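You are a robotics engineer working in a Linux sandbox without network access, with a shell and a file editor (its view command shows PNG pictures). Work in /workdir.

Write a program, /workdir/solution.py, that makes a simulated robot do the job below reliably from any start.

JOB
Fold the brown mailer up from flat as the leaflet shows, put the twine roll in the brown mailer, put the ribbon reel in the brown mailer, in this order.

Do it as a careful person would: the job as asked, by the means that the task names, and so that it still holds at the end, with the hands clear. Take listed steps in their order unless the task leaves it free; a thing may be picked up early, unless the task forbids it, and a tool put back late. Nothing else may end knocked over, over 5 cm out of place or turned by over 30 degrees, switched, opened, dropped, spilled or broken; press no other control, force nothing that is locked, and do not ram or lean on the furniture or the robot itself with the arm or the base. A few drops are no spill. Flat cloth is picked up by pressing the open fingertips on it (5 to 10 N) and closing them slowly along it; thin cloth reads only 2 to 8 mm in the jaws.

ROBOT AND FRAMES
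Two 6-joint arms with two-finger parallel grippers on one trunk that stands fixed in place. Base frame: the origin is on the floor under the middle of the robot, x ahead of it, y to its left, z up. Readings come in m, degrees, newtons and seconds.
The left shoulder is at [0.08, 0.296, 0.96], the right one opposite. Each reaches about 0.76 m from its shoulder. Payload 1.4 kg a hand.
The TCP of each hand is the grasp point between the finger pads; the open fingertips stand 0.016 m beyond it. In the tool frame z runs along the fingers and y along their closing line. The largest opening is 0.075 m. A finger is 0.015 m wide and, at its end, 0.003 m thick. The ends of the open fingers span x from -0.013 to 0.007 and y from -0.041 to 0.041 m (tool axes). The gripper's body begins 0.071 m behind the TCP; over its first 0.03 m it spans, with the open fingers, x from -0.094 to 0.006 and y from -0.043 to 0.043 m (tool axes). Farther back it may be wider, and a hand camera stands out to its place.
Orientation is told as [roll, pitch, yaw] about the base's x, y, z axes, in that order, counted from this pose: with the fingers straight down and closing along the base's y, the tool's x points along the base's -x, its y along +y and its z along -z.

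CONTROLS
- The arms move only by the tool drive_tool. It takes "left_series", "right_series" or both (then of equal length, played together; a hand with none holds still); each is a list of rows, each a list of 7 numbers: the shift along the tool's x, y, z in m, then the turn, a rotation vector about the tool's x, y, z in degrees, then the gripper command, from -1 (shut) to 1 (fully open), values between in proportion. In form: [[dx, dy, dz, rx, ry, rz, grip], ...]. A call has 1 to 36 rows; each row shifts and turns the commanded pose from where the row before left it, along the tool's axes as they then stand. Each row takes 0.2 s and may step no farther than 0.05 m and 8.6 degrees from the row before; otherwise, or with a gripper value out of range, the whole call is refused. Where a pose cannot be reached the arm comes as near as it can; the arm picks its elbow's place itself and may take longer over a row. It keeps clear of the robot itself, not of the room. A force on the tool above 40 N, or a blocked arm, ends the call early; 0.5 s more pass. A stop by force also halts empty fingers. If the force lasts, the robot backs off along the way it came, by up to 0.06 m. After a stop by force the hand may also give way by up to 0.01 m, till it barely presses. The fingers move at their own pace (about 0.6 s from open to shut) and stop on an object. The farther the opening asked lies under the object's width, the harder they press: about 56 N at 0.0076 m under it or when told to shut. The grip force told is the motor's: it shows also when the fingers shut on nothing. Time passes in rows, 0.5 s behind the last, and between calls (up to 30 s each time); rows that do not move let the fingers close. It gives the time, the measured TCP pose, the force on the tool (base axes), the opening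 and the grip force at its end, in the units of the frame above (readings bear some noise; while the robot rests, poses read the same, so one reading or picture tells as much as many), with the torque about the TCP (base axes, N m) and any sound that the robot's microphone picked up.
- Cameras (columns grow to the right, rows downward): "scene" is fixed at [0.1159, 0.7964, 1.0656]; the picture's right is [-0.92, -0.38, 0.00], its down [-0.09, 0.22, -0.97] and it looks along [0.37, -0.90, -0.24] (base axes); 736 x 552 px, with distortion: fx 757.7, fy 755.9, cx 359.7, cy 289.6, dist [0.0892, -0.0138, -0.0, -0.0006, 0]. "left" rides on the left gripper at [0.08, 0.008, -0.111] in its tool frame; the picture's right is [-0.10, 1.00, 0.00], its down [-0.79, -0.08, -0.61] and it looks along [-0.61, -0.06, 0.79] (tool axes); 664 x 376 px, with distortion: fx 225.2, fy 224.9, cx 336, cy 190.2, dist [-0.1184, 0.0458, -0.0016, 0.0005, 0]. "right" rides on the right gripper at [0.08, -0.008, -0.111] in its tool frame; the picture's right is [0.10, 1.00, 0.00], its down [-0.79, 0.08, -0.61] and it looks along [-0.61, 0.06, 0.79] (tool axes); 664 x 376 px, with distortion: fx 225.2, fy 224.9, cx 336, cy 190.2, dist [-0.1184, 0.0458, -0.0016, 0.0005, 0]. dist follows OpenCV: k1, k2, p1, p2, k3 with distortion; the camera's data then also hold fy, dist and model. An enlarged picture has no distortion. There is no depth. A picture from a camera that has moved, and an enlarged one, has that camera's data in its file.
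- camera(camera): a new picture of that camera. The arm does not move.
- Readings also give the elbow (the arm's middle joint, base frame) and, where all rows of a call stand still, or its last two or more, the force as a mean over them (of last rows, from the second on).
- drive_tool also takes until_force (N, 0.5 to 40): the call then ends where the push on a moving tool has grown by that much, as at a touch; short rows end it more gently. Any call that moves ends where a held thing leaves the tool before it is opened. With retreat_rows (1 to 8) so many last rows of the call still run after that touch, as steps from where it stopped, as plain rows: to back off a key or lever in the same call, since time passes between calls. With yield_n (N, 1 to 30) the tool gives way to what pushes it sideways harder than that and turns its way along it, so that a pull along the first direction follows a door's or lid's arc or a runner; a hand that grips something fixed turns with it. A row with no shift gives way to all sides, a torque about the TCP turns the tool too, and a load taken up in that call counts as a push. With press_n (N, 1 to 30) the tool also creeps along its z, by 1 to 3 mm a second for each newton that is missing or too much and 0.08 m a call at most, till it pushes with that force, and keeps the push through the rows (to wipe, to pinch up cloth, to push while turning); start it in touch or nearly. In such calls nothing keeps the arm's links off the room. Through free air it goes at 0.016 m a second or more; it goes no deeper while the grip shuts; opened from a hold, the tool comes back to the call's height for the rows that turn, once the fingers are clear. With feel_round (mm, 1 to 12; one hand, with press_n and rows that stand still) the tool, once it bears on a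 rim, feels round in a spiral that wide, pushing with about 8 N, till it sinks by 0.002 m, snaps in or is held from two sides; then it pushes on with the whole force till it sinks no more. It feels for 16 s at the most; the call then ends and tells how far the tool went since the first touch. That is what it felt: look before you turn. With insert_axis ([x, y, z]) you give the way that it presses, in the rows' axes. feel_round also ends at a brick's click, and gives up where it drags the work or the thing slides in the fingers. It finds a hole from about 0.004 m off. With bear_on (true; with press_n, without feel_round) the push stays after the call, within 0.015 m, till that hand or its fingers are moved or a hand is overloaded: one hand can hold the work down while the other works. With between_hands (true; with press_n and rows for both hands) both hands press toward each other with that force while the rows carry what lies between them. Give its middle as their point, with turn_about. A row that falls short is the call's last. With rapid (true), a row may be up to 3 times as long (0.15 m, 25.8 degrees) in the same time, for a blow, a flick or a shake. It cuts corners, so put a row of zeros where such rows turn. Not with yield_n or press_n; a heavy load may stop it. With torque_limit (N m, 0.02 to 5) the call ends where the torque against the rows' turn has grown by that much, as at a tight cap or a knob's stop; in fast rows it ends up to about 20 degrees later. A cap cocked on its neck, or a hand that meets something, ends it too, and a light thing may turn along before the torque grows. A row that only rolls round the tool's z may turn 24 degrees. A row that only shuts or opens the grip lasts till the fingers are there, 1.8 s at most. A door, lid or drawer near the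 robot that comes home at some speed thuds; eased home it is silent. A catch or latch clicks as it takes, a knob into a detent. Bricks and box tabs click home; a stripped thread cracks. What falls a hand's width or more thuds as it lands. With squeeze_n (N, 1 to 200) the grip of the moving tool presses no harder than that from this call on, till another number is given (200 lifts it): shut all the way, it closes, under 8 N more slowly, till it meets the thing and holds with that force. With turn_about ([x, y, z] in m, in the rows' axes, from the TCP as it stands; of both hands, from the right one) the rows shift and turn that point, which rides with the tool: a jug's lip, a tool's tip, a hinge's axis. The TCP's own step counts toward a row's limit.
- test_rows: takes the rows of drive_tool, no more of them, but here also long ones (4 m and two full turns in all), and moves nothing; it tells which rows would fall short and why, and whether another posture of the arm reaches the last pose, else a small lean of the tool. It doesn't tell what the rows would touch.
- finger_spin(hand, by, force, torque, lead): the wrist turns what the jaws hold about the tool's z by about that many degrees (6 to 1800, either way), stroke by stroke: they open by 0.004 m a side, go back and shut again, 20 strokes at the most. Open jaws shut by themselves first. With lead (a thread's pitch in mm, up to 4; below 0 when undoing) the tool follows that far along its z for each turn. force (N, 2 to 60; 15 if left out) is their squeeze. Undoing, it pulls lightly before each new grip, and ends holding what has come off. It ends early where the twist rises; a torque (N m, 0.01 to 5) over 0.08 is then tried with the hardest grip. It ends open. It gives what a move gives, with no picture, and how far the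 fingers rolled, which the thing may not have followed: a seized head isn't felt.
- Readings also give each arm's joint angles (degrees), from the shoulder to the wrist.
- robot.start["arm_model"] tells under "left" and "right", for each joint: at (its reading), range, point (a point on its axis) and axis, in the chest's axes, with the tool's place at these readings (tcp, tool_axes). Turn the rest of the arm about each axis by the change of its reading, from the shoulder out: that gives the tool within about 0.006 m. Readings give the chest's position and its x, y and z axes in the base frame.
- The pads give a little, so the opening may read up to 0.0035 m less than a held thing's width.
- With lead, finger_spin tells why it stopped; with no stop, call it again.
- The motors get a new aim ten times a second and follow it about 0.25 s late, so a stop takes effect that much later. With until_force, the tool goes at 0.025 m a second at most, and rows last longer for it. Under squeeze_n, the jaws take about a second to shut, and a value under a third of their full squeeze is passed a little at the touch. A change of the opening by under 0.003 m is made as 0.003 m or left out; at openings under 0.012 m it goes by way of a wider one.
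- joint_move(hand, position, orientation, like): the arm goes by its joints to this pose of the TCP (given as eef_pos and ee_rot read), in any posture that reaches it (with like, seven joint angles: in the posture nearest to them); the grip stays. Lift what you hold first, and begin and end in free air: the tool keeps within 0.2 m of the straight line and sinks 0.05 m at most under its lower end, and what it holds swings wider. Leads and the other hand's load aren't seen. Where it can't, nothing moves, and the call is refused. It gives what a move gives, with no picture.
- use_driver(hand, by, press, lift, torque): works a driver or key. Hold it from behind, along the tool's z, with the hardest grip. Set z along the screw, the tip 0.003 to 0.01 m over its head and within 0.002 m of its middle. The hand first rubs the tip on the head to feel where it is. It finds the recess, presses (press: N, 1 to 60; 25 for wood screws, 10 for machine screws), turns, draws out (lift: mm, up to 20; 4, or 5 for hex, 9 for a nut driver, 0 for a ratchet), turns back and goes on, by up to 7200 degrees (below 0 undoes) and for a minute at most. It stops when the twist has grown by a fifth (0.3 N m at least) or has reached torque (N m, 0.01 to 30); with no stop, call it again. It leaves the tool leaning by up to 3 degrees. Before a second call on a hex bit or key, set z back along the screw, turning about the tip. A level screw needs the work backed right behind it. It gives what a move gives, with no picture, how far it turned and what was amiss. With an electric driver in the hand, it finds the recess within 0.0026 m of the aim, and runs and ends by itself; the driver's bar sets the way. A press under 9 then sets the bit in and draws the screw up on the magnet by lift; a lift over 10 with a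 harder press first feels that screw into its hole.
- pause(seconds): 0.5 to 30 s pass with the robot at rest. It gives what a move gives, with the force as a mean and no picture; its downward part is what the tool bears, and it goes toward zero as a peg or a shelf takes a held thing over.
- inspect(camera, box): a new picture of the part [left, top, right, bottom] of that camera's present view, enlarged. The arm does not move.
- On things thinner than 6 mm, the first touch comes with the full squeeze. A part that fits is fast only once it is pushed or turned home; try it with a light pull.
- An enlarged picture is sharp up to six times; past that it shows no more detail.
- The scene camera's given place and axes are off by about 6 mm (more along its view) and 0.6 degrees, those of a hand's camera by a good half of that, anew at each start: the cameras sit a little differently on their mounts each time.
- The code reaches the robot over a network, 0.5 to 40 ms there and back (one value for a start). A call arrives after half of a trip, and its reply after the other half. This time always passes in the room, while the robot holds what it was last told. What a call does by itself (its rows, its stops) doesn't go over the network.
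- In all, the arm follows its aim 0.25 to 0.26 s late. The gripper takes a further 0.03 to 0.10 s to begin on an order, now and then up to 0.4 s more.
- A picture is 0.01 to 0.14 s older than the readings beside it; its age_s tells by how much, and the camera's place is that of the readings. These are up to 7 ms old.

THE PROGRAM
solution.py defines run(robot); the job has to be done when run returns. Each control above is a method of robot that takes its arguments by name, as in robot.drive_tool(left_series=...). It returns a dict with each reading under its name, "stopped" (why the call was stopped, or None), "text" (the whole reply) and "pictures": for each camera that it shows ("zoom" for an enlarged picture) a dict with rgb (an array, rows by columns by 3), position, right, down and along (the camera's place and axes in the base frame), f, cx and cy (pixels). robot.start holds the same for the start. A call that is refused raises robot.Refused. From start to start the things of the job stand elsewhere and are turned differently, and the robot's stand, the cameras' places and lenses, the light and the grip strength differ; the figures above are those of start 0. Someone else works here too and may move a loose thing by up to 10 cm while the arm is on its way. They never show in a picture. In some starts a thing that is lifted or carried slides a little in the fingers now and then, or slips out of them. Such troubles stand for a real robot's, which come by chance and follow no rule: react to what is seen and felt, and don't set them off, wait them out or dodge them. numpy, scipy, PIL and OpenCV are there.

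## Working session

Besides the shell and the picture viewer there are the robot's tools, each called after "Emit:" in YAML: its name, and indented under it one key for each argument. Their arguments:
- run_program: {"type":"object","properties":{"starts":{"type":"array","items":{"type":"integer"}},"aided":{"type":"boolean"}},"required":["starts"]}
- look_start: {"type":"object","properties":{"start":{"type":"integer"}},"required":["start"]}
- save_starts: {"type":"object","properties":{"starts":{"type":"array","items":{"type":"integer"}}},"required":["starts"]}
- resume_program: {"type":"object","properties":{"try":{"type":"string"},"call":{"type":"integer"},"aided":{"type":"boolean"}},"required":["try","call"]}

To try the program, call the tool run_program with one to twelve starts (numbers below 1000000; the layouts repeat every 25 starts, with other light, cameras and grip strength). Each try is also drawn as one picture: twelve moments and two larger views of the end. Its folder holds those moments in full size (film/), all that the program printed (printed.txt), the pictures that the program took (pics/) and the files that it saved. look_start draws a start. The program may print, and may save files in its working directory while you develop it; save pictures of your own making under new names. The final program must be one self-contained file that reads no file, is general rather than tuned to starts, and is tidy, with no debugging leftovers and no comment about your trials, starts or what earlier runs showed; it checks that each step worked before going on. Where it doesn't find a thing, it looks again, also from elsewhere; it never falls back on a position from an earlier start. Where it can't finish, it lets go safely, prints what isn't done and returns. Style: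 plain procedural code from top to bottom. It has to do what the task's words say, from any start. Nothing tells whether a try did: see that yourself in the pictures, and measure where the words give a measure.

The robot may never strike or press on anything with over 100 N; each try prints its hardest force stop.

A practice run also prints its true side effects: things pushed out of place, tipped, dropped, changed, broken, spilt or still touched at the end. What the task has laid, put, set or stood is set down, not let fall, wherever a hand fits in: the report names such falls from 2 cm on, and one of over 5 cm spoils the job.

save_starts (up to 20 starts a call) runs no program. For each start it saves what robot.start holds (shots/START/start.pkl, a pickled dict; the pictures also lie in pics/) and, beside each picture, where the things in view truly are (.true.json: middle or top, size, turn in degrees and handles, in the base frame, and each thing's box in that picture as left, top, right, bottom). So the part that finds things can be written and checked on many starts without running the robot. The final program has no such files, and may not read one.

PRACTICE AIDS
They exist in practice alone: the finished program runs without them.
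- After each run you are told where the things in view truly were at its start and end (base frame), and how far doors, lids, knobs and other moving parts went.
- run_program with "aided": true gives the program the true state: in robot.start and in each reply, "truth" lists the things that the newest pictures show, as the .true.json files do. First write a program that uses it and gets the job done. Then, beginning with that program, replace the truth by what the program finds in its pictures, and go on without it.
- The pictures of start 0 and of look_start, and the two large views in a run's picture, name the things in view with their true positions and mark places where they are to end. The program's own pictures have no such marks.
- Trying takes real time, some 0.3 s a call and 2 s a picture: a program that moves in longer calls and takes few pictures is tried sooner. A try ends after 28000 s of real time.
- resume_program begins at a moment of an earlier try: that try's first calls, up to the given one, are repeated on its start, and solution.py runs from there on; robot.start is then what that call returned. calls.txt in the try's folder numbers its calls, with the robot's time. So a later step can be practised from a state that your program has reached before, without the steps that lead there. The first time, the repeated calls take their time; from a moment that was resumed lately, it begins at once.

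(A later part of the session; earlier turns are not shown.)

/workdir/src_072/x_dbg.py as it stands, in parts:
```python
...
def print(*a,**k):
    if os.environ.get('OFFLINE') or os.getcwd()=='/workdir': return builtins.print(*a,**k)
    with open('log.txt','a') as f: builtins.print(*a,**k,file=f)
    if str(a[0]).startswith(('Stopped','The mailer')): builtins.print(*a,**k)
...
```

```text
start 304: the program ran to its end; ended at 1185 s after 769 calls; force stops 0; side effects: none; picture: runs/072_start304/film.png
truly, at the start (base frame, m): brown mailer middle [0.484, 0.028, 0.741], turned -81.0 degrees; twine roll middle [0.654, 0.236, 0.759], turned -110.0 degrees; brown mailer inside top [0.488, 0.028, 0.743], turned -81.0 degrees; ribbon reel middle [0.539, -0.249, 0.75], turned 77.0 degrees; wooden tray middle [0.565, 0.545, 0.754], turned -90.0 degrees; brown mailer left inner wall middle [0.458, 0.2, 0.741], turned to -0.0 degrees (shut 90.0, open 0.0); brown mailer left wall top middle [0.462, 0.171, 0.741], turned to -0.0 degrees (shut 90.0, open 0.0)
truly, at the end (base frame, m): brown mailer middle [0.468, 0.006, 0.741], turned -100.0 degrees; twine roll middle [0.486, 0.04, 0.762], turned -117.0 degrees; brown mailer inside top [0.472, 0.005, 0.743], turned -100.0 degrees; ribbon reel middle [0.458, -0.019, 0.753], turned 71.0 degrees; brown mailer right lid wing middle [0.503, -0.098, 0.845], turned to 0.3 degrees (shut 90.0, open 0.0); brown mailer right wall top middle [0.453, -0.078, 0.794], turned to 93.0 degrees (shut 90.0, open 0.0); brown mailer left wall top middle [0.482, 0.09, 0.794], turned to 94.9 degrees (shut 90.0, open 0.0); brown mailer left lid wing middle [0.536, 0.091, 0.845], turned to 0.3 degrees (shut 90.0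, open 0.0); brown mailer right outer wall middle [0.453, -0.082, 0.768], turned to 89.5 degrees (shut 90.0, open 0.0); brown mailer left outer wall middle [0.483, 0.093, 0.768], turned to 89.5 degrees (shut 90.0, open 0.0); brown mailer right inner wall middle [0.454, -0.075, 0.768], turned to 86.2 degrees (shut 90.0, open 0.0); brown mailer left inner wall middle [0.482, 0.086, 0.768], turned to 84.3 degrees (shut 90.0, open 0.0); brown mailer tuck flap middle [0.515, -0.003, 0.917], turned to 13.1 degrees (shut 90.0, open 0.0); brown mailer front wall middle [0.417, 0.014, 0.768], turned to 89.6 degrees (shut 90.0, open 0.0); wooden tray middle [0.565, 0.545, 0.754], turned -90.0 degrees; brown mailer lid middle [0.52, -0.003, 0.844], turned to -0.1 degrees (shut 90.0, open 0.0)
truly, parts that move: brown mailer left inner wall turns from 90 (shut) to 0 (open) degrees: -0 at the start, -0 to 112 on the way, 84.3 at the end; brown mailer left wall top turns from 90 (shut) to 0 (open) degrees: -0 at the start, -0.1 to 99.9 on the way, 94.9 at the end; brown mailer left front ear turns from 90 (shut) to 0 (open) degrees: -0 at the start, -28.8 to 156.1 on the way, 89.4 at the end; brown mailer left outer wall turns from 90 (shut) to 0 (open) degrees: -0 at the start, -0.3 to 90.4 on the way, 89.5 at the end; brown mailer left back ear turns from 90 (shut) to 0 (open) degrees: 0 at the start, 0 to 144 on the way, 89.4 at the end; brown mailer front wall turns from 90 (shut) to 0 (open) degrees: 0 at the start, 0 to 147 on the way, 89.6 at the end; brown mailer left lid wing turns from 90 (shut) to 0 (open) degrees: 0 at the start, 0 to 0.5 on the way, 0.3 at the end; brown mailer back wall turns from 90 (shut) to 0 (open) degrees: -0 at the start, -0.2 to 127.9 on the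 way, 89.5 at the end
The mailer is folded, with the twine roll and the ribbon reel in it.

start 306: the program ran to its end; ended at 1148 s after 745 calls; force stops 0; side effects: none; picture: runs/072_start306/film.png
truly, at the start (base frame, m): brown mailer middle [0.438, -0.144, 0.741], turned -55.0 degrees; twine roll middle [0.459, 0.229, 0.759], turned 170.0 degrees; brown mailer inside top [0.442, -0.142, 0.743], turned -55.0 degrees; ribbon reel middle [0.491, -0.386, 0.75], turned 157.0 degrees; wooden tray middle [0.515, 0.445, 0.754], turned -90.0 degrees; brown mailer right front ear middle [0.438, -0.276, 0.741], turned to -0.0 degrees (shut 90.0, open 0.0); brown mailer right inner wall middle [0.539, -0.286, 0.741], turned to -0.0 degrees (shut 90.0, open 0.0); brown mailer front wall middle [0.375, -0.189, 0.741], turned to 0.0 degrees (shut 90.0, open 0.0); brown mailer right wall top middle [0.522, -0.262, 0.741], turned to -0.0 degrees (shut 90.0, open 0.0)
truly, at the end (base frame, m): brown mailer middle [0.465, -0.007, 0.742], turned -92.0 degrees; twine roll middle [0.472, 0.029, 0.762], turned 168.0 degrees; brown mailer inside top [0.469, -0.007, 0.743], turned -92.0 degrees; ribbon reel middle [0.457, -0.033, 0.753], turned 154.0 degrees; wooden tray middle [0.515, 0.445, 0.754], turned -90.0 degrees; brown mailer right lid wing middle [0.516, -0.105, 0.845], turned to -1.2 degrees (shut 90.0, open 0.0); brown mailer right wall top middle [0.463, -0.093, 0.794], turned to 92.9 degrees (shut 90.0, open 0.0); brown mailer left lid wing middle [0.52, 0.087, 0.845], turned to 0.3 degrees (shut 90.0, open 0.0); brown mailer right outer wall middle [0.463, -0.096, 0.768], turned to 89.5 degrees (shut 90.0, open 0.0); brown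 mailer left wall top middle [0.467, 0.078, 0.794], turned to 95.0 degrees (shut 90.0, open 0.0); brown mailer right inner wall middle [0.463, -0.089, 0.768], turned to 86.3 degrees (shut 90.0, open 0.0); brown mailer left outer wall middle [0.468, 0.081, 0.768], turned to 89.5 degrees (shut 90.0, open 0.0); brown mailer left inner wall middle [0.467, 0.074, 0.768], turned to 84.2 degrees (shut 90.0, open 0.0); brown mailer tuck flap middle [0.512, -0.009, 0.916], turned to 16.6 degrees (shut 90.0, open 0.0); brown mailer front wall middle [0.414, -0.006, 0.768], turned to 89.5 degrees (shut 90.0, open 0.0); brown mailer lid middle [0.518, -0.009, 0.844], turned to -1.1 degrees (shut 90.0, open 0.0)
truly, parts that move: brown mailer right front ear turns from 90 (shut) to 0 (open) degrees: -0 at the start, -25.6 to 152.6 on the way, 89.4 at the end; brown mailer right inner wall turns from 90 (shut) to 0 (open) degrees: -0 at the start, -0 to 109.8 on the way, 86.3 at the end; brown mailer front wall turns from 90 (shut) to 0 (open) degrees: 0 at the start, 0 to 145.4 on the way, 89.5 at the end; brown mailer right wall top turns from 90 (shut) to 0 (open) degrees: -0 at the start, -0 to 98.2 on the way, 92.9 at the end; brown mailer left inner wall turns from 90 (shut) to 0 (open) degrees: -0 at the start, -0.1 to 110.9 on the way, 84.2 at the end; brown mailer left lid wing turns from 90 (shut) to 0 (open) degrees: 0 at the start, 0 to 0.5 on the way, 0.3 at the end; brown mailer left wall top turns from 90 (shut) to 0 (open) degrees: -0 at the start, -0.1 to 99.3 on the way, 95 at the end; brown mailer left back ear turns from 90 (shut) to 0 (open) degrees: 0 at the start, 0 to 142.9 on the way, 89.4 at the end
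The mailer is folded, with the twine roll and the ribbon reel in it.

start 308: the program ran to its end; ended at 1125 s after 742 calls; force stops 0; side effects: none; picture: runs/072_start308/film.png
truly, at the start (base frame, m): brown mailer middle [0.399, -0.01, 0.741], turned 32.0 degrees; twine roll middle [0.41, 0.329, 0.759], turned 111.0 degrees; brown mailer inside top [0.396, -0.006, 0.743], turned 32.0 degrees; ribbon reel middle [0.377, -0.287, 0.75], turned -99.0 degrees; brown mailer lid middle [0.317, 0.122, 0.741], turned to -0.0 degrees (shut 90.0, open 0.0); brown mailer left front ear middle [0.348, -0.131, 0.741], turned to -0.0 degrees (shut 90.0, open 0.0); brown mailer left wall top middle [0.275, -0.086, 0.741], turned to -0.0 degrees (shut 90.0, open 0.0); brown mailer left outer wall middle [0.301, -0.07, 0.741], turned to -0.0 degrees (shut 90.0, open 0.0); brown mailer back wall middle [0.357, 0.057, 0.741], turned to -0.0 degrees (shut 90.0, open 0.0); brown mailer left inner wall middle [0.251, -0.101, 0.741], turned to -0.0 degrees (shut 90.0, open 0.0); brown mailer tuck flap middle [0.279, 0.184, 0.741], turned to -0.0 degrees (shut 90.0, open 0.0); brown mailer left lid wing middle [0.235, 0.072, 0.741], turned to 0.0 degrees (shut 90.0, open 0.0); brown mailer right lid wing middle [0.399, 0.173, 0.741], turned to 0.0 degrees (shut 90.0, open 0.0); brown mailer left back ear middle [0.267, -0.001, 0.741], turned to 0.0 degrees (shut 90.0, open 0.0); brown mailer right back ear middle [0.45, 0.112, 0.741], turned to 0.0 degrees (shut 90.0, open 0.0); brown mailer front wall middle [0.439, -0.076, 0.741], turned to 0.0 degrees (shut 90.0, open 0.0)
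truly, at the end (base frame, m): brown mailer middle [0.453, 0.011, 0.742], turned -92.0 degrees; twine roll middle [0.461, 0.046, 0.762], turned 108.0 degrees; brown mailer inside top [0.457, 0.011, 0.743], turned -92.0 degrees; ribbon reel middle [0.445, -0.017, 0.753], turned -101.0 degrees; brown mailer left lid wing middle [0.51, 0.105, 0.845], turned to 0.2 degrees (shut 90.0, open 0.0); brown mailer left wall top middle [0.457, 0.096, 0.794], turned to 95.0 degrees (shut 90.0, open 0.0); brown mailer right lid wing middle [0.502, -0.087, 0.845], turned to -0.4 degrees (shut 90.0, open 0.0); brown mailer right wall top middle [0.45, -0.074, 0.794], turned to 93.6 degrees (shut 90.0, open 0.0); brown mailer left outer wall middle [0.457, 0.099, 0.768], turned to 89.5 degrees (shut 90.0, open 0.0); wooden tray middle [0.465, 0.545, 0.754], turned -90.0 degrees; brown mailer left inner wall middle [0.457, 0.092, 0.768], turned to 84.2 degrees (shut 90.0, open 0.0); brown mailer right outer wall middle [0.45, -0.078, 0.768], turned to 89.5 degrees (shut 90.0, open 0.0); brown mailer right inner wall middle [0.45, -0.071, 0.768], turned to 85.6 degrees (shut 90.0, open 0.0); brown mailer tuck flap middle [0.5, 0.009, 0.916], turned to 16.2 degrees (shut 90.0, open 0.0); brown mailer front wall middle [0.402, 0.013, 0.768], turned to 89.5 degrees (shut 90.0, open 0.0); brown mailer lid middle [0.506, 0.009, 0.844], turned to -0.1 degrees (shut 90.0, open 0.0)
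truly, parts that move: brown mailer lid turns from 90 (shut) to 0 (open) degrees: -0 at the start, -9.9 to 11.5 on the way, -0.1 at the end; brown mailer left front ear turns from 90 (shut) to 0 (open) degrees: -0 at the start, -27.9 to 155.6 on the way, 89.4 at the end; brown mailer left wall top turns from 90 (shut) to 0 (open) degrees: -0 at the start, -0 to 99.2 on the way, 95 at the end; brown mailer left outer wall turns from 90 (shut) to 0 (open) degrees: -0 at the start, -0.3 to 90.5 on the way, 89.5 at the end; brown mailer back wall turns from 90 (shut) to 0 (open) degrees: -0 at the start, -0.1 to 127.8 on the way, 89.5 at the end; brown mailer left inner wall turns from 90 (shut) to 0 (open) degrees: -0 at the start, -0.5 to 110 on the way, 84.2 at the end; brown mailer tuck flap turns from 90 (shut) to 0 (open) degrees: -0 at the start, -0 to 23.4 on the way, 16.2 at the end; brown mailer left lid wing turns from 90 (shut) to 0 (open) degrees: 0 at the start, 0 to 0.3 on the way, 0.2 at the end
The mailer is folded, with the twine roll and the ribbon reel in it.

start 309: the program ran to its end; ended at 1098 s after 701 calls; force stops 0; side effects: none; picture: runs/072_start309/film.png
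truly, at the start (base frame, m): brown mailer middle [0.409, 0.027, 0.741], turned -8.0 degrees; twine roll middle [0.496, 0.342, 0.759], turned -33.0 degrees; brown mailer inside top [0.409, 0.031, 0.743], turned -8.0 degrees; ribbon reel middle [0.649, -0.198, 0.75], turned -120.0 degrees; brown mailer left back ear middle [0.313, 0.117, 0.741], turned to 0.0 degrees (shut 90.0, open 0.0); brown mailer left lid wing middle [0.335, 0.194, 0.741], turned to 0.0 degrees (shut 90.0, open 0.0); brown mailer left outer wall middle [0.295, 0.043, 0.741], turned to -0.0 degrees (shut 90.0, open 0.0); brown mailer left wall top middle [0.265, 0.047, 0.741], turned to -0.0 degrees (shut 90.0, open 0.0); brown mailer left inner wall middle [0.237, 0.051, 0.741], turned to -0.0 degrees (shut 90.0, open 0.0); brown mailer back wall middle [0.42, 0.104, 0.741], turned to -0.0 degrees (shut 90.0, open 0.0); brown mailer lid middle [0.43, 0.18, 0.741], turned to -0.0 degrees (shut 90.0, open 0.0); brown mailer left front ear middle [0.292, -0.034, 0.741], turned to -0.0 degrees (shut 90.0, open 0.0); brown mailer tuck flap middle [0.441, 0.252, 0.741], turned to -0.0 degrees (shut 90.0, open 0.0); brown mailer front wall middle [0.398, -0.05, 0.741], turned to 0.0 degrees (shut 90.0, open 0.0); brown mailer right lid wing middle [0.526, 0.167, 0.741], turned to 0.0 degrees (shut 90.0, open 0.0); brown mailer right back ear middle [0.526, 0.088, 0.741], turned to 0.0 degrees (shut 90.0, open 0.0)
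truly, at the end (base frame, m): brown mailer middle [0.456, 0.024, 0.741], turned -90.0 degrees; twine roll middle [0.466, 0.059, 0.762], turned -35.0 degrees; brown mailer inside top [0.46, 0.024, 0.743], turned -90.0 degrees; ribbon reel middle [0.449, -0.003, 0.753], turned -122.0 degrees; brown mailer left lid wing middle [0.51, 0.119, 0.845], turned to 0.2 degrees (shut 90.0, open 0.0); brown mailer left wall top middle [0.457, 0.109, 0.794], turned to 94.9 degrees (shut 90.0, open 0.0); brown mailer left front ear middle [0.427, 0.109, 0.767], turned to 89.4 degrees (shut 90.0, open 0.0); brown mailer left outer wall middle [0.457, 0.112, 0.768], turned to 89.5 degrees (shut 90.0, open 0.0); brown mailer left inner wall middle [0.457, 0.105, 0.768], turned to 84.3 degrees (shut 90.0, open 0.0); brown mailer right lid wing middle [0.509, -0.073, 0.845], turned to -0.6 degrees (shut 90.0, open 0.0); brown mailer left back ear middle [0.486, 0.108, 0.767], turned to 89.4 degrees (shut 90.0, open 0.0); brown mailer right wall top middle [0.456, -0.062, 0.794], turned to 93.0 degrees (shut 90.0, open 0.0); brown mailer right outer wall middle [0.456, -0.065, 0.768], turned to 89.5 degrees (shut 90.0, open 0.0); brown mailer tuck flap middle [0.505, 0.023, 0.917], turned to 13.7 degrees (shut 90.0, open 0.0); brown mailer right inner wall middle [0.456, -0.058, 0.768], turned to 86.2 degrees (shut 90.0, open 0.0); wooden tray middle [0.465, 0.595, 0.754], turned -90.0 degrees
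truly, parts that move: brown mailer left back ear turns from 90 (shut) to 0 (open) degrees: 0 at the start, 0 to 147.2 on the way, 89.4 at the end; brown mailer left lid wing turns from 90 (shut) to 0 (open) degrees: 0 at the start, 0 to 0.4 on the way, 0.2 at the end; brown mailer left outer wall turns from 90 (shut) to 0 (open) degrees: -0 at the start, -0.2 to 90.5 on the way, 89.5 at the end; brown mailer left wall top turns from 90 (shut) to 0 (open) degrees: -0 at the start, -0 to 99.5 on the way, 94.9 at the end; brown mailer left inner wall turns from 90 (shut) to 0 (open) degrees: -0 at the start, -0.6 to 111.1 on the way, 84.3 at the end; brown mailer back wall turns from 90 (shut) to 0 (open) degrees: -0 at the start, -0.2 to 129.8 on the way, 89.4 at the end; brown mailer lid turns from 90 (shut) to 0 (open) degrees: -0 at the start, -14.6 to 11.3 on the way, -0.5 at the end; brown mailer left front ear turns from 90 (shut) to 0 (open) degrees: -0 at the start, -23.1 to 155.4 on the way, 89.4 at the end
The mailer is folded, with the twine roll and the ribbon reel in it.

start 312: the program ran to its end; ended at 1093 s after 709 calls; force stops 0; side effects: none; picture: runs/072_start312/film.png
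truly, at the start (base frame, m): brown mailer middle [0.514, 0.12, 0.741], turned 52.0 degrees; twine roll middle [0.568, 0.309, 0.759], turned -20.0 degrees; brown mailer inside top [0.511, 0.123, 0.743], turned 52.0 degrees; ribbon reel middle [0.563, -0.144, 0.75], turned 29.0 degrees; wooden tray middle [0.515, 0.595, 0.754], turned -90.0 degrees; brown mailer tuck flap middle [0.334, 0.259, 0.741], turned to -0.0 degrees (shut 90.0, open 0.0); brown mailer right lid wing middle [0.45, 0.291, 0.741], turned to 0.0 degrees (shut 90.0, open 0.0); brown mailer lid middle [0.392, 0.214, 0.741], turned to -0.0 degrees (shut 90.0, open 0.0); brown mailer right back ear middle [0.519, 0.252, 0.741], turned to 0.0 degrees (shut 90.0, open 0.0)
truly, at the end (base frame, m): brown mailer middle [0.464, -0.013, 0.741], turned -96.0 degrees; twine roll middle [0.474, 0.022, 0.762], turned -21.0 degrees; brown mailer inside top [0.468, -0.014, 0.743], turned -96.0 degrees; ribbon reel middle [0.455, -0.036, 0.753], turned 23.0 degrees; brown mailer right lid wing middle [0.507, -0.114, 0.845], turned to -0.7 degrees (shut 90.0, open 0.0); brown mailer right wall top middle [0.456, -0.098, 0.794], turned to 93.3 degrees (shut 90.0, open 0.0); brown mailer right outer wall middle [0.455, -0.101, 0.768], turned to 89.5 degrees (shut 90.0, open 0.0); brown mailer right inner wall middle [0.456, -0.094, 0.768], turned to 85.9 degrees (shut 90.0, open 0.0); brown mailer left lid wing middle [0.526, 0.077, 0.845], turned to 0.2 degrees (shut 90.0, open 0.0); brown mailer right back ear middle [0.485, -0.101, 0.767], turned to 89.4 degrees (shut 90.0, open 0.0); brown mailer left wall top middle [0.473, 0.072, 0.794], turned to 94.9 degrees (shut 90.0, open 0.0); brown mailer left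 outer wall middle [0.473, 0.075, 0.768], turned to 89.5 degrees (shut 90.0, open 0.0); brown mailer left inner wall middle [0.472, 0.068, 0.768], turned to 84.3 degrees (shut 90.0, open 0.0); brown mailer tuck flap middle [0.511, -0.018, 0.916], turned to 15.9 degrees (shut 90.0, open 0.0); brown mailer lid middle [0.516, -0.018, 0.844], turned to -0.2 degrees (shut 90.0, open 0.0); brown mailer front wall middle [0.413, -0.008, 0.768], turned to 89.8 degrees (shut 90.0, open 0.0)
truly, parts that move: brown mailer tuck flap turns from 90 (shut) to 0 (open) degrees: -0 at the start, -0 to 28.2 on the way, 15.9 at the end; brown mailer right lid wing turns from 90 (shut) to 0 (open) degrees: 0 at the start, -0.7 to 0.3 on the way, -0.7 at the end; brown mailer lid turns from 90 (shut) to 0 (open) degrees: -0 at the start, -8.7 to 13.1 on the way, -0.2 at the end; brown mailer right back ear turns from 90 (shut) to 0 (open) degrees: 0 at the start, 0 to 137.7 on the way, 89.4 at the end; brown mailer left lid wing turns from 90 (shut) to 0 (open) degrees: 0 at the start, 0 to 0.3 on the way, 0.2 at the end; brown mailer back wall turns from 90 (shut) to 0 (open) degrees: -0 at the start, -0.1 to 127.6 on the way, 89.6 at the end; brown mailer left back ear turns from 90 (shut) to 0 (open) degrees: 0 at the start, 0 to 149.8 on the way, 89.4 at the end; brown mailer right outer wall turns from 90 (shut) to 0 (open) degrees: -0 at the start, -0.3 to 90.4 on the way, 89.5 at the end
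The mailer is folded, with the twine roll and the ribbon reel in it.

start 316: the program ran to its end; ended at 1089 s after 705 calls; force stops 0; side effects: none; picture: runs/072_start316/film.png
truly, at the start (base frame, m): brown mailer middle [0.416, 0.136, 0.741], turned 29.0 degrees; twine roll middle [0.385, 0.407, 0.759], turned 68.0 degrees; brown mailer inside top [0.414, 0.14, 0.743], turned 29.0 degrees; ribbon reel middle [0.467, -0.243, 0.75], turned -133.0 degrees; brown mailer lid middle [0.34, 0.271, 0.741], turned to -0.0 degrees (shut 90.0, open 0.0); brown mailer left lid wing middle [0.256, 0.225, 0.741], turned to 0.0 degrees (shut 90.0, open 0.0); brown mailer back wall middle [0.377, 0.205, 0.741], turned to -0.0 degrees (shut 90.0, open 0.0); brown mailer tuck flap middle [0.305, 0.335, 0.741], turned to -0.0 degrees (shut 90.0, open 0.0); brown mailer left back ear middle [0.285, 0.151, 0.741], turned to 0.0 degrees (shut 90.0, open 0.0); brown mailer right lid wing middle [0.424, 0.319, 0.741], turned to 0.0 degrees (shut 90.0, open 0.0); brown mailer right back ear middle [0.472, 0.256, 0.741], turned to 0.0 degrees (shut 90.0, open 0.0); brown mailer left outer wall middle [0.315, 0.08, 0.741], turned to -0.0 degrees (shut 90.0, open 0.0); brown mailer left wall top middle [0.289, 0.066, 0.741], turned to -0.0 degrees (shut 90.0, open 0.0); brown mailer left inner wall middle [0.264, 0.052, 0.741], turned to -0.0 degrees (shut 90.0, open 0.0); brown mailer right outer wall middle [0.516, 0.193, 0.741], turned to -0.0 degrees (shut 90.0, open 0.0); brown mailer front wall middle [0.454, 0.069, 0.741], turned to 0.0 degrees (shut 90.0, open 0.0)
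truly, at the end (base frame, m): brown mailer middle [0.461, 0.037, 0.741], turned -95.0 degrees; twine roll middle [0.471, 0.075, 0.762], turned 63.0 degrees; brown mailer inside top [0.465, 0.037, 0.743], turned -95.0 degrees; ribbon reel middle [0.455, 0.014, 0.753], turned -139.0 degrees; brown mailer left lid wing middle [0.521, 0.129, 0.845], turned to 0.3 degrees (shut 90.0, open 0.0); brown mailer left wall top middle [0.468, 0.122, 0.794], turned to 94.5 degrees (shut 90.0, open 0.0); brown mailer left outer wall middle [0.468, 0.125, 0.768], turned to 89.5 degrees (shut 90.0, open 0.0); brown mailer left inner wall middle [0.467, 0.118, 0.768], turned to 84.7 degrees (shut 90.0, open 0.0); brown mailer right lid wing middle [0.505, -0.063, 0.845], turned to -0.2 degrees (shut 90.0, open 0.0); brown mailer tuck flap middle [0.508, 0.033, 0.916], turned to 16.0 degrees (shut 90.0, open 0.0); brown mailer right wall top middle [0.453, -0.048, 0.794], turned to 93.0 degrees (shut 90.0, open 0.0); brown mailer front wall middle [0.409, 0.042, 0.768], turned to 89.4 degrees (shut 90.0, open 0.0); brown mailer right outer wall middle [0.453, -0.051, 0.768], turned to 89.5 degrees (shut 90.0, open 0.0); brown mailer right inner wall middle [0.454, -0.044, 0.768], turned to 86.2 degrees (shut 90.0, open 0.0); brown mailer lid middle [0.513, 0.033, 0.844], turned to -0.3 degrees (shut 90.0, open 0.0); brown mailer right back ear middle [0.483, -0.05, 0.767], turned to 89.4 degrees (shut 90.0, open 0.0)
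truly, parts that move: brown mailer lid turns from 90 (shut) to 0 (open) degrees: -0 at the start, -9.7 to 11.8 on the way, -0.3 at the end; brown mailer left lid wing turns from 90 (shut) to 0 (open) degrees: 0 at the start, 0 to 0.5 on the way, 0.3 at the end; brown mailer back wall turns from 90 (shut) to 0 (open) degrees: -0 at the start, -0 to 125.6 on the way, 89.4 at the end; brown mailer tuck flap turns from 90 (shut) to 0 (open) degrees: -0 at the start, -0 to 21.6 on the way, 16 at the end; brown mailer left back ear turns from 90 (shut) to 0 (open) degrees: 0 at the start, 0 to 146.6 on the way, 89.4 at the end; brown mailer right lid wing turns from 90 (shut) to 0 (open) degrees: 0 at the start, -0.3 to 0.4 on the way, -0.2 at the end; brown mailer right back ear turns from 90 (shut) to 0 (open) degrees: 0 at the start, 0 to 145.6 on the way, 89.4 at the end; brown mailer left outer wall turns from 90 (shut) to 0 (open) degrees: -0 at the start, -0.2 to 90.5 on the way, 89.5 at the end
The mailer is folded, with the twine roll and the ribbon reel in it.

start 317: the program ran to its end; ended at 1105 s after 723 calls; force stops 0; side effects: none; picture: runs/072_start317/film.png
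truly, at the start (base frame, m): brown mailer middle [0.495, 0.081, 0.741], turned -3.0 degrees; twine roll middle [0.436, 0.431, 0.759], turned -49.0 degrees; brown mailer inside top [0.495, 0.085, 0.743], turned -3.0 degrees; ribbon reel middle [0.555, -0.203, 0.75], turned 149.0 degrees; brown mailer left lid wing middle [0.408, 0.242, 0.741], turned to 0.0 degrees (shut 90.0, open 0.0); brown mailer left back ear middle [0.392, 0.164, 0.741], turned to 0.0 degrees (shut 90.0, open 0.0); brown mailer left wall top middle [0.35, 0.09, 0.741], turned to -0.0 degrees (shut 90.0, open 0.0); brown mailer left inner wall middle [0.322, 0.091, 0.741], turned to -0.0 degrees (shut 90.0, open 0.0); brown mailer lid middle [0.504, 0.235, 0.741], turned to -0.0 degrees (shut 90.0, open 0.0); brown mailer left outer wall middle [0.38, 0.088, 0.741], turned to -0.0 degrees (shut 90.0, open 0.0); brown mailer back wall middle [0.5, 0.159, 0.741], turned to -0.0 degrees (shut 90.0, open 0.0); brown mailer tuck flap middle [0.508, 0.308, 0.741], turned to -0.0 degrees (shut 90.0, open 0.0); brown mailer left front ear middle [0.384, 0.011, 0.741], turned to -0.0 degrees (shut 90.0, open 0.0); brown mailer right lid wing middle [0.6, 0.23, 0.741], turned to 0.0 degrees (shut 90.0, open 0.0); brown mailer front wall middle [0.491, 0.004, 0.741], turned to 0.0 degrees (shut 90.0, open 0.0); brown mailer right back ear middle [0.607, 0.151, 0.741], turned to 0.0 degrees (shut 90.0, open 0.0)
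truly, at the end (base frame, m): brown mailer middle [0.446, 0.024, 0.742], turned -90.0 degrees; twine roll middle [0.457, 0.057, 0.762], turned -51.0 degrees; brown mailer inside top [0.45, 0.024, 0.743], turned -90.0 degrees; ribbon reel middle [0.439, -0.004, 0.753], turned 148.0 degrees; brown mailer left lid wing middle [0.499, 0.12, 0.845], turned to 0.2 degrees (shut 90.0, open 0.0); brown mailer left wall top middle [0.446, 0.109, 0.794], turned to 95.0 degrees (shut 90.0, open 0.0); brown mailer left outer wall middle [0.446, 0.113, 0.768], turned to 89.5 degrees (shut 90.0, open 0.0); brown mailer left inner wall middle [0.446, 0.105, 0.768], turned to 84.2 degrees (shut 90.0, open 0.0); brown mailer right lid wing middle [0.499, -0.072, 0.845], turned to -0.5 degrees (shut 90.0, open 0.0); brown mailer right wall top middle [0.447, -0.061, 0.794], turned to 93.6 degrees (shut 90.0, open 0.0); brown mailer tuck flap middle [0.493, 0.024, 0.916], turned to 16.8 degrees (shut 90.0, open 0.0); brown mailer right outer wall middle [0.447, -0.065, 0.768], turned to 89.5 degrees (shut 90.0, open 0.0); brown mailer right inner wall middle [0.447, -0.057, 0.768], turned to 85.7 degrees (shut 90.0, open 0.0); brown mailer lid middle [0.499, 0.024, 0.844], turned to 0.2 degrees (shut 90.0, open 0.0); brown mailer front wall middle [0.395, 0.024, 0.768], turned to 89.3 degrees (shut 90.0, open 0.0); brown mailer back wall middle [0.498, 0.024, 0.768], turned to 89.3 degrees (shut 90.0, open 0.0)
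truly, parts that move: brown mailer left lid wing turns from 90 (shut) to 0 (open) degrees: 0 at the start, 0 to 0.3 on the way, 0.2 at the end; brown mailer left back ear turns from 90 (shut) to 0 (open) degrees: 0 at the start, 0 to 145.7 on the way, 89.4 at the end; brown mailer left wall top turns from 90 (shut) to 0 (open) degrees: -0 at the start, -0 to 98.8 on the way, 95 at the end; brown mailer left inner wall turns from 90 (shut) to 0 (open) degrees: -0 at the start, -0.2 to 111.1 on the way, 84.2 at the end; brown mailer lid turns from 90 (shut) to 0 (open) degrees: -0 at the start, -13 to 11.4 on the way, 0.2 at the end; brown mailer left outer wall turns from 90 (shut) to 0 (open) degrees: -0 at the start, -0.3 to 90.5 on the way, 89.5 at the end; brown mailer back wall turns from 90 (shut) to 0 (open) degrees: -0 at the start, -0.1 to 129.6 on the way, 89.3 at the end; brown mailer tuck flap turns from 90 (shut) to 0 (open) degrees: -0 at the start, -0 to 36.9 on the way, 16.8 at the end
The mailer is folded, with the twine roll and the ribbon reel in it.

start 318: the program ran to its end; ended at 1125 s after 739 calls; force stops 2, the hardest at 40 N; side effects: none; picture: runs/072_start318/film.png
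truly, at the start (base frame, m): brown mailer middle [0.485, 0.187, 0.741], turned 157.0 degrees; twine roll middle [0.508, 0.414, 0.759], turned 128.0 degrees; brown mailer inside top [0.483, 0.183, 0.743], turned 157.0 degrees; ribbon reel middle [0.504, -0.103, 0.75], turned -80.0 degrees; wooden tray middle [0.465, 0.645, 0.754], turned -90.0 degrees; brown mailer right inner wall middle [0.324, 0.254, 0.741], turned to -0.0 degrees (shut 90.0, open 0.0); brown mailer right front ear middle [0.415, 0.299, 0.741], turned to -0.0 degrees (shut 90.0, open 0.0); brown mailer right wall top middle [0.351, 0.243, 0.741], turned to -0.0 degrees (shut 90.0, open 0.0); brown mailer right outer wall middle [0.379, 0.232, 0.741], turned to -0.0 degrees (shut 90.0, open 0.0)
truly, at the end (base frame, m): brown mailer middle [0.441, 0.023, 0.742], turned -94.0 degrees; twine roll middle [0.449, 0.058, 0.762], turned 124.0 degrees; brown mailer inside top [0.444, 0.023, 0.743], turned -94.0 degrees; ribbon reel middle [0.432, -0.001, 0.753], turned -84.0 degrees; brown mailer left lid wing middle [0.5, 0.116, 0.845], turned to 0.5 degrees (shut 90.0, open 0.0); brown mailer left wall top middle [0.447, 0.109, 0.794], turned to 95.0 degrees (shut 90.0, open 0.0); brown mailer left outer wall middle [0.447, 0.112, 0.768], turned to 89.5 degrees (shut 90.0, open 0.0); brown mailer left inner wall middle [0.446, 0.105, 0.768], turned to 84.2 degrees (shut 90.0, open 0.0); brown mailer right lid wing middle [0.487, -0.076, 0.845], turned to -0.7 degrees (shut 90.0, open 0.0); brown mailer right wall top middle [0.435, -0.062, 0.794], turned to 93.4 degrees (shut 90.0, open 0.0); brown mailer right outer wall middle [0.434, -0.065, 0.768], turned to 89.5 degrees (shut 90.0, open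 0.0); brown mailer tuck flap middle [0.489, 0.02, 0.916], turned to 15.3 degrees (shut 90.0, open 0.0); brown mailer right inner wall middle [0.435, -0.058, 0.768], turned to 85.8 degrees (shut 90.0, open 0.0); brown mailer front wall middle [0.389, 0.027, 0.768], turned to 89.6 degrees (shut 90.0, open 0.0); brown mailer lid middle [0.493, 0.02, 0.844], turned to -1.2 degrees (shut 90.0, open 0.0); brown mailer back wall middle [0.492, 0.02, 0.768], turned to 89.9 degrees (shut 90.0, open 0.0)
truly, parts that move: brown mailer right inner wall turns from 90 (shut) to 0 (open) degrees: -0 at the start, -0.2 to 109.9 on the way, 85.8 at the end; brown mailer right front ear turns from 90 (shut) to 0 (open) degrees: -0 at the start, -30 to 155.2 on the way, 89.4 at the end; brown mailer right wall top turns from 90 (shut) to 0 (open) degrees: -0 at the start, -0.1 to 98.3 on the way, 93.4 at the end; brown mailer right outer wall turns from 90 (shut) to 0 (open) degrees: -0 at the start, -0.3 to 90.4 on the way, 89.5 at the end; brown mailer right back ear turns from 90 (shut) to 0 (open) degrees: 0 at the start, 0 to 143.3 on the way, 89.4 at the end; brown mailer front wall turns from 90 (shut) to 0 (open) degrees: 0 at the start, 0 to 147.3 on the way, 89.6 at the end; brown mailer back wall turns from 90 (shut) to 0 (open) degrees: -0 at the start, -0.1 to 126.7 on the way, 89.9 at the end; brown mailer right lid wing turns from 90 (shut) to 0 (open) degrees: 0 at the start, -0.8 to 0.6 on the way, -0.7 at the end
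The mailer is folded, with the twine roll and the ribbon reel in it.

start 323: the program ran to its end; ended at 1082 s after 724 calls; force stops 0; side effects: none; picture: runs/072_start323/film.png
truly, at the start (base frame, m): brown mailer middle [0.423, -0.119, 0.741], turned 13.0 degrees; twine roll middle [0.405, 0.261, 0.759], turned 16.0 degrees; brown mailer inside top [0.422, -0.115, 0.743], turned 13.0 degrees; ribbon reel middle [0.296, -0.317, 0.75], turned -56.0 degrees; brown mailer left front ear middle [0.335, -0.217, 0.741], turned to -0.0 degrees (shut 90.0, open 0.0); brown mailer left lid wing middle [0.295, 0.012, 0.741], turned to 0.0 degrees (shut 90.0, open 0.0); brown mailer left wall top middle [0.281, -0.15, 0.741], turned to -0.0 degrees (shut 90.0, open 0.0); brown mailer left outer wall middle [0.31, -0.144, 0.741], turned to -0.0 degrees (shut 90.0, open 0.0); brown mailer left inner wall middle [0.253, -0.156, 0.741], turned to -0.0 degrees (shut 90.0, open 0.0); brown mailer front wall middle [0.44, -0.194, 0.741], turned to 0.0 degrees (shut 90.0, open 0.0); brown mailer left back ear middle [0.301, -0.067, 0.741], turned to 0.0 degrees (shut 90.0, open 0.0); brown mailer tuck flap middle [0.373, 0.103, 0.741], turned to -0.0 degrees (shut 90.0, open 0.0); brown mailer lid middle [0.389, 0.032, 0.741], turned to -0.0 degrees (shut 90.0, open 0.0); brown mailer back wall middle [0.406, -0.042, 0.741], turned to -0.0 degrees (shut 90.0, open 0.0); brown mailer right lid wing middle [0.483, 0.054, 0.741], turned to 0.0 degrees (shut 90.0, open 0.0); brown mailer right front ear middle [0.544, -0.17, 0.741], turned to -0.0 degrees (shut 90.0, open 0.0)
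truly, at the end (base frame, m): brown mailer middle [0.439, -0.038, 0.742], turned -96.0 degrees; twine roll middle [0.449, -0.005, 0.762], turned 7.0 degrees; brown mailer inside top [0.443, -0.039, 0.743], turned -96.0 degrees; ribbon reel middle [0.431, -0.064, 0.753], turned -53.0 degrees; brown mailer right lid wing middle [0.481, -0.14, 0.845], turned to -0.7 degrees (shut 90.0, open 0.0); brown mailer right wall top middle [0.43, -0.123, 0.794], turned to 93.3 degrees (shut 90.0, open 0.0); wooden tray middle [0.415, 0.495, 0.754], turned -90.0 degrees; brown mailer right outer wall middle [0.429, -0.126, 0.768], turned to 89.5 degrees (shut 90.0, open 0.0); brown mailer right inner wall middle [0.43, -0.119, 0.768], turned to 85.9 degrees (shut 90.0, open 0.0); brown mailer tuck flap middle [0.486, -0.043, 0.916], turned to 16.9 degrees (shut 90.0, open 0.0); brown mailer left lid wing middle [0.502, 0.051, 0.845], turned to 0.2 degrees (shut 90.0, open 0.0); brown mailer lid middle [0.491, -0.044, 0.844], turned to -0.6 degrees (shut 90.0, open 0.0); brown mailer left wall top middle [0.448, 0.046, 0.794], turned to 95.0 degrees (shut 90.0, open 0.0); brown mailer front wall middle [0.388, -0.033, 0.768], turned to 89.7 degrees (shut 90.0, open 0.0); brown mailer left outer wall middle [0.449, 0.05, 0.768], turned to 89.5 degrees (shut 90.0, open 0.0); brown mailer left inner wall middle [0.448, 0.043, 0.768], turned to 84.2 degrees (shut 90.0, open 0.0)
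truly, parts that move: brown mailer left front ear turns from 90 (shut) to 0 (open) degrees: -0 at the start, -27.9 to 155 on the way, 89.4 at the end; brown mailer left lid wing turns from 90 (shut) to 0 (open) degrees: 0 at the start, 0 to 0.4 on the way, 0.2 at the end; brown mailer left wall top turns from 90 (shut) to 0 (open) degrees: -0 at the start, -0 to 99.5 on the way, 95 at the end; brown mailer left outer wall turns from 90 (shut) to 0 (open) degrees: -0 at the start, -0.3 to 90.5 on the way, 89.5 at the end; brown mailer left inner wall turns from 90 (shut) to 0 (open) degrees: -0 at the start, -0.1 to 109.8 on the way, 84.2 at the end; brown mailer front wall turns from 90 (shut) to 0 (open) degrees: 0 at the start, 0 to 146.3 on the way, 89.7 at the end; brown mailer left back ear turns from 90 (shut) to 0 (open) degrees: 0 at the start, -0.2 to 144.7 on the way, 89.4 at the end; brown mailer tuck flap turns from 90 (shut) to 0 (open) degrees: -0 at the start, -0 to 32.8 on the way, 16.9 at the end
The mailer is folded, with the twine roll and the ribbon reel in it.
```

```bash
cd /workdir; cat > tmp/cnt.py <<'EOF'
import re,sys,glob
for d in sorted(sum([glob.glob(f'runs/{r}_start*') for r in sys.argv[1].split(',')],[])):
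    t=open(d+'/log.txt').read(); parts=re.split(r'== MARK (\w+).*\n',t); seg=dict(zip(parts[1::2],parts[0::2]))
    c=lambda s,p:len(re.findall(p,seg.get(s,''),re.M))
    sh=[float(l.split()[-0 or 0]) if 0 else float(re.search(r' \d+ (\d\.\d+)',l[l.find(' y'):]).group(1)) for l in t.split('\n') if 'SEE' in l and ' y' in l]
    print(d[5:],'mis',len(re.findall('^misfit',t,re.M)),'hop',len(re.findall(' hop',t)),'sl',c('station','^slide'),'F',c('front','^cracked'),c('front','^raised'),'B',c('back','^cracked'),c('back','^raised'),'gr',c('turned','^grasp'),'aj',c('ajar','^cracked'),
      'ears',c('ears',r'^\w+ \w+ ear'),'hold',c('ears','^hold'),'cl',c('clamped','on ear'),'R',c('right',r'\(-62'),c('right','^closed'),c('right','again'),c('right','^seated'),'L',c('left',r'\(-62'),c('left','^closed'),c('left','again'),c('left','^seated'),
      'tw',c('twine','^gripped'),c('twine','^inside'),'re',c('ribbo','^gripped'),c('ribbo','^inside'),'cut',len(re.findall('CUT',t)),'minshare',sorted(sh)[:2], 'ins',re.findall(r'^inside \w+ \w+ ([\d.]+)',t,re.M))
EOF
python3 tmp/cnt.py 072,067,070; grep -h CUT runs/072*/log.txt | cut -c1-110 | sed 's/row [0-9]*/row N/' | sort | uniq -c
```

```text
067_start106 mis 1 hop 2 sl 7 F 3 1 B 1 1 gr 2 aj 4 ears 4 hold 2 cl 1 R 1 1 1 1 L 1 1 0 1 tw 1 1 re 1 1 cut 0 minshare [0.73, 0.85] ins ['0.98', '1.0']
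067_start111 mis 1 hop 3 sl 5 F 4 1 B 2 1 gr 2 aj 4 ears 4 hold 2 cl 1 R 1 1 1 1 L 1 1 1 1 tw 2 1 re 1 1 cut 0 minshare [0.88, 0.89] ins ['0.9', '1.0']
067_start113 mis 1 hop 3 sl 1 F 2 1 B 1 1 gr 2 aj 5 ears 4 hold 2 cl 1 R 1 1 0 1 L 1 1 0 1 tw 1 1 re 1 1 cut 0 minshare [0.87, 0.9] ins ['1.0', '1.0']
067_start121 mis 1 hop 3 sl 3 F 2 1 B 1 1 gr 2 aj 4 ears 4 hold 2 cl 1 R 1 1 0 1 L 1 1 2 1 tw 1 1 re 1 1 cut 2 minshare [0.81, 0.83] ins ['0.94', '1.0']
067_start125 mis 1 hop 2 sl 2 F 2 1 B 1 1 gr 2 aj 5 ears 4 hold 2 cl 1 R 1 1 0 1 L 1 1 0 1 tw 1 1 re 1 1 cut 0 minshare [0.84, 0.84] ins ['1.0', '1.0']
067_start127 mis 1 hop 2 sl 4 F 2 1 B 1 1 gr 2 aj 5 ears 4 hold 2 cl 1 R 1 1 0 1 L 1 1 0 1 tw 1 1 re 1 1 cut 0 minshare [0.8, 0.88] ins ['1.0', '1.0']
067_start128 mis 1 hop 2 sl 4 F 2 1 B 1 2 gr 2 aj 5 ears 4 hold 2 cl 1 R 1 1 0 1 L 1 1 1 1 tw 1 1 re 1 1 cut 1 minshare [0.7, 0.77] ins ['1.0', '1.0']
067_start130 mis 1 hop 2 sl 2 F 2 1 B 1 1 gr 2 aj 4 ears 4 hold 2 cl 1 R 1 1 1 1 L 1 1 1 1 tw 1 1 re 1 1 cut 0 minshare [0.67, 0.79] ins ['1.0', '1.0']
067_start132 mis 1 hop 3 sl 5 F 4 1 B 2 1 gr 2 aj 4 ears 4 hold 2 cl 1 R 2 1 0 1 L 1 1 0 1 tw 1 1 re 1 1 cut 3 minshare [0.8, 0.85] ins ['0.97', '1.0']
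067_start139 mis 1 hop 2 sl 3 F 2 1 B 1 1 gr 2 aj 5 ears 4 hold 2 cl 1 R 1 1 1 1 L 1 1 0 1 tw 1 1 re 1 1 cut 0 minshare [0.77, 0.8] ins ['0.98', '1.0']
067_start147 mis 1 hop 2 sl 7 F 2 1 B 1 1 gr 2 aj 6 ears 4 hold 2 cl 1 R 1 1 1 1 L 1 1 0 1 tw 1 1 re 1 1 cut 0 minshare [0.63, 0.77] ins ['1.0', '1.0']
067_start149 mis 1 hop 3 sl 1 F 2 1 B 1 1 gr 2 aj 4 ears 4 hold 2 cl 1 R 3 3 6 1 L 1 1 0 1 tw 1 1 re 1 1 cut 2 minshare [0.85, 0.89] ins ['0.99', '1.0']
070_start215 mis 1 hop 3 sl 6 F 2 1 B 1 1 gr 2 aj 6 ears 4 hold 2 cl 1 R 1 1 0 1 L 1 1 0 1 tw 1 1 re 1 1 cut 0 minshare [0.85, 0.85] ins ['0.99', '1.0']
070_start219 mis 1 hop 2 sl 2 F 2 1 B 1 1 gr 2 aj 4 ears 4 hold 2 cl 1 R 1 1 0 1 L 1 1 1 1 tw 1 1 re 1 1 cut 1 minshare [0.7, 0.81] ins ['0.98', '1.0']
072_start300 mis 1 hop 4 sl 2 F 2 1 B 1 1 gr 2 aj 4 ears 4 hold 2 cl 1 R 1 1 0 1 L 1 1 0 1 tw 1 1 re 1 1 cut 0 minshare [0.74, 0.83] ins ['1.0', '1.0']
072_start301 mis 1 hop 2 sl 2 F 2 1 B 1 1 gr 2 aj 5 ears 4 hold 2 cl 1 R 1 1 0 1 L 1 1 1 1 tw 1 1 re 1 1 cut 0 minshare [0.82, 0.83] ins ['1.0', '1.0']
072_start304 mis 1 hop 3 sl 3 F 2 1 B 1 1 gr 2 aj 4 ears 4 hold 2 cl 1 R 1 1 0 1 L 1 1 3 1 tw 1 1 re 1 1 cut 0 minshare [0.85, 0.85] ins ['0.98', '1.0']
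072_start306 mis 1 hop 2 sl 2 F 2 1 B 1 1 gr 2 aj 4 ears 4 hold 2 cl 1 R 1 1 1 1 L 1 1 1 1 tw 1 1 re 1 1 cut 1 minshare [0.78, 0.88] ins ['1.0', '1.0']
072_start308 mis 1 hop 2 sl 2 F 2 1 B 1 1 gr 2 aj 4 ears 4 hold 2 cl 1 R 1 1 1 1 L 1 1 0 1 tw 1 1 re 1 1 cut 0 minshare [0.85, 0.88] ins ['0.99', '1.0']
072_start309 mis 1 hop 1 sl 1 F 2 1 B 1 1 gr 2 aj 4 ears 4 hold 2 cl 1 R 1 1 2 1 L 1 1 0 1 tw 1 1 re 1 1 cut 0 minshare [0.63, 0.89] ins ['1.0', '1.0']
072_start312 mis 1 hop 2 sl 2 F 2 1 B 1 1 gr 2 aj 4 ears 4 hold 2 cl 1 R 1 1 0 1 L 1 1 0 1 tw 1 1 re 1 1 cut 2 minshare [0.8, 0.83] ins ['1.0', '1.0']
072_start316 mis 1 hop 2 sl 1 F 2 1 B 1 1 gr 2 aj 4 ears 4 hold 2 cl 1 R 1 1 1 1 L 1 1 0 1 tw 1 1 re 1 1 cut 0 minshare [0.79, 0.84] ins ['1.0', '1.0']
072_start317 mis 1 hop 2 sl 1 F 2 1 B 1 1 gr 2 aj 5 ears 4 hold 2 cl 1 R 1 1 0 1 L 1 1 1 1 tw 1 1 re 1 1 cut 0 minshare [0.64, 0.93] ins ['1.0', '1.0']
072_start318 mis 1 hop 1 sl 2 F 3 1 B 2 1 gr 2 aj 4 ears 4 hold 2 cl 1 R 1 1 1 1 L 1 1 0 1 tw 1 1 re 1 1 cut 2 minshare [0.73, 0.76] ins ['1.0', '1.0']
072_start320 mis 1 hop 3 sl 2 F 2 1 B 1 1 gr 2 aj 5 ears 4 hold 2 cl 1 R 1 1 0 1 L 1 1 0 1 tw 1 1 re 1 1 cut 0 minshare [0.86, 0.87] ins ['0.94', '1.0']
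072_start323 mis 1 hop 3 sl 1 F 2 1 B 1 1 gr 2 aj 4 ears 4 hold 2 cl 1 R 1 1 0 1 L 1 1 0 1 tw 1 1 re 1 1 cut 0 minshare [0.79, 0.8] ins ['1.0', '1.0']
      1 CUT stopped in row N (left hand): the arm was blocked (hand on something o []
      2 CUT stopped in row N (left hand): the force on the tool passed its limit a []
      1 CUT stopped in row N (right hand): the arm was blocked (hand on something  []
      1 CUT stopped in row N (right hand): the arm was blocked (hand on something []
```

```bash
cd /workdir; for s in 067_start111 067_start132 072_start318; do echo $s; sed -n '/MARK station/,/under/p' runs/$s/log.txt | cut -c1-130; done; grep -E -H 'SEE.* 0\.(6[0-9]*|7[0-4]?) ' runs/072*/log.txt runs/067*/log.txt runs/070*/log.txt | cut -c6-170
```

```text
067_start111
== MARK station call 205 t 266.8
ajar front (np.float64(26.0), 0, 1) 12
  SEE11 left [370, -19] -175 d[0,0,-1] y-0.7 204 0.99 
  press |  |   l:[29,12,-2] f[2,0,17]
  top 62.3 38.0 | F4 | M[-1,-4,-1] y-0 t0  l:[28,14,-6] f[7,-8,17]
cracked 62.3 |  | M[-1,-2,0] y1 t0 
  SEE12 left [369, -17] -175 d[1,0,-1] y-0.7 187 0.99 F4
  press |  |   l:[30,12,-2] f[-2,3,18]
  top 63.5 35.4 |  | M[-1,-4,-1] y-0 t0  l:[29,17,-7] f[-5,6,15]
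cracked 63.5 |  | M[-1,-2,0] y-0 t0 
  SEE13 left [370, -14] -175 d[0,-1,-1] y0.2 192 0.99 F4
  press |  |   l:[30,11,-3] f[-1,2,21]
  top 63.5 24.1 | F13 | M[-2,-3,0] y-0 t0  l:[29,17,-10] f[-5,7,18]
cracked 63.5 |  | M[-1,3,0] y-0 t0 
  SEE14 left [370, -17] -175 d[1,-1,-1] y0.2 182 1.01 F11
  press |  |   l:[31,12,-3] f[0,4,22]
  top 61.2 48.7 | F47 |   l:[31,5,-3] f[-7,7,20]
cracked 61.2 | F20 | M[-1,4,0] y-0 t0 
  SEE15 left [370, -21] -175 d[1,0,-1] y0.1 183 1.01 F19
hold |  |   r:[28,74,0] f[0,0,18]
  under |  |   l:[28,-45,8] f[-2,-2,3]
067_start132
== MARK station call 226 t 307.5
ajar front (np.float64(26.0), 25, 1) 8
  SEE11 left [457, -22] -174 d[0,-1,-1] y0.2 191 1.01 
  press |  |   l:[47,7,-4] f[-1,1,21]
CUT stopped in row 1 (left hand): the force on the tool passed its limit a []
  top 58.8 21.6 | F6 | M[-3,2,-1] y-0 t0  l:[42,18,-10] f[0,-2,20]
cracked 58.8 |  | M[-3,3,0] y-0 t0 
  SEE12 left [462, -24] -174 d[-1,-1,0] y0.2 196 0.99 F5
  press |  |   l:[39,11,-4] f[0,3,20]
  top 62.4 46.4 | F7 | M[1,-2,-1] y-0 t0  l:[36,15,-4] f[3,-8,18]
cracked 62.4 |  | M[1,-2,0] y-0 t0 
  SEE13 left [461, -22] -174 d[-1,-1,0] y0.0 192 1.0 F6
  press |  |   l:[39,11,-5] f[1,0,23]
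CUT stopped in row 1 (left hand): the force on the tool passed its limit a []
  top 69.6 49.2 | F37 | M[-1,4,-1] y-1 t0  l:[36,13,-6] f[2,-4,25]
cracked 69.6 | F12 | M[-1,4,0] y-1 t0 
  SEE14 left [463, -24] -175 d[-1,-2,-1] y0.1 198 1.01 F12
  press |  | M[1,2,-1] y-0 t0  l:[40,11,-5] f[-1,3,22]
  top 50.4 48.0 | F47 |   l:[35,2,-1] f[4,-6,24]
cracked 50.4 | F17 | M[0,5,0] y1 t0 
  SEE15 left [464, -27] -175 d[0,-1,-1] y-0.5 191 1.01 F16
hold |  |   r:[28,71,-2] f[1,1,19]
  under |  |   l:[26,-48,7] f[1,-3,1]
072_start318
== MARK station call 162 t 209.7
ajar front (np.float64(26.0), 0, 1) 13
  SEE5 left [411, 10] 176 d[0,0,0] y-0.8 203 1.0 
  press |  |   l:[28,13,-2] f[0,1,17]
  top 66.5 47.4 | F10 | M[-1,-3,-1] y-0 t0  l:[27,16,-4] f[-6,6,17]
cracked 66.5 |  |  
  SEE6 left [412, 13] 177 d[0,-1,0] y-0.7 186 0.99 F8
  press |  |   l:[28,12,-2] f[-2,2,18]
  top 60.1 48.6 | F41 |   l:[29,6,-2] f[7,-9,18]
cracked 60.1 | F15 | M[-1,6,0] y1 t0 
  SEE7 left [412, 8] 177 d[0,-1,0] y-0.3 185 1.01 F15
  press |  |   l:[28,12,-2] f[0,1,22]
CUT stopped in row 1 (left hand): the force on the tool passed its limit a []
CUT stopped in row 8 (left hand): the force on the tool passed its limit a []
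  top 71.5 50.5 |  | M[0,3,0] y0 t0  l:[33,5,3] f[-3,3,0]
cracked 71.5 |  | M[0,7,0] y0 t0 
  SEE8 left [413, 1] 177 d[-1,-1,0] y-0.2 203 0.99 F16
  over floor w0 |  |   r:[24,66,82] f[2,1,1]
  near floor |  |   r:[24,66,13] f[0,0,1]
hold |  |   r:[30,71,-2] f[-1,0,19]
  under | F17 |   l:[25,-46,6] f[-5,-2,-2]
072_start300/log.txt:  SEE10 right [384, -21] 179 d[4,3,-1] y-0.1 120 0.74 F92/87 tuck15
072_start309/log.txt:  SEE10 right [399, 13] -2 d[-2,-7,0] y0.5 101 0.63 F87/77 tuck14 B74 lid-2
072_start317/log.txt:  SEE10 right [403, 16] -1 d[-6,-10,2] y-0.1 96 0.64 F88/75 tuck17 B74 lid-1
072_start318/log.txt:  SEE11 right [408, -5] 177 d[4,2,-2] y0.1 115 0.73 F93/88 tuck10
067_start106/log.txt:  SEE23 right [435, -101] -3 d[-1,-7,1] y1.3 105 0.73 F88/78 tuck18 B71 lid3/-1
067_start128/log.txt:  SEE15 left [448, -15] -174 d[2,0,0] y0.5 144 0.7 F74/80 tuck17/13 B50/73 lid-8/-1
067_start130/log.txt:  SEE12 left [384, -14] -176 d[3,-9,0] y-0.5 104 0.67 F88/74 tuck15/12 B73 lid-3
067_start147/log.txt:  SEE22 left [402, -15] -175 d[3,-10,0] y-0.4 92 0.63 F93/75 tuck17/13 B72 lid-3/-1
070_start219/log.txt:  SEE12 right [395, 12] 6 d[-3,-8,1] y0.5 112 0.7 F85/76 tuck20 B75 lid-3/-0
```

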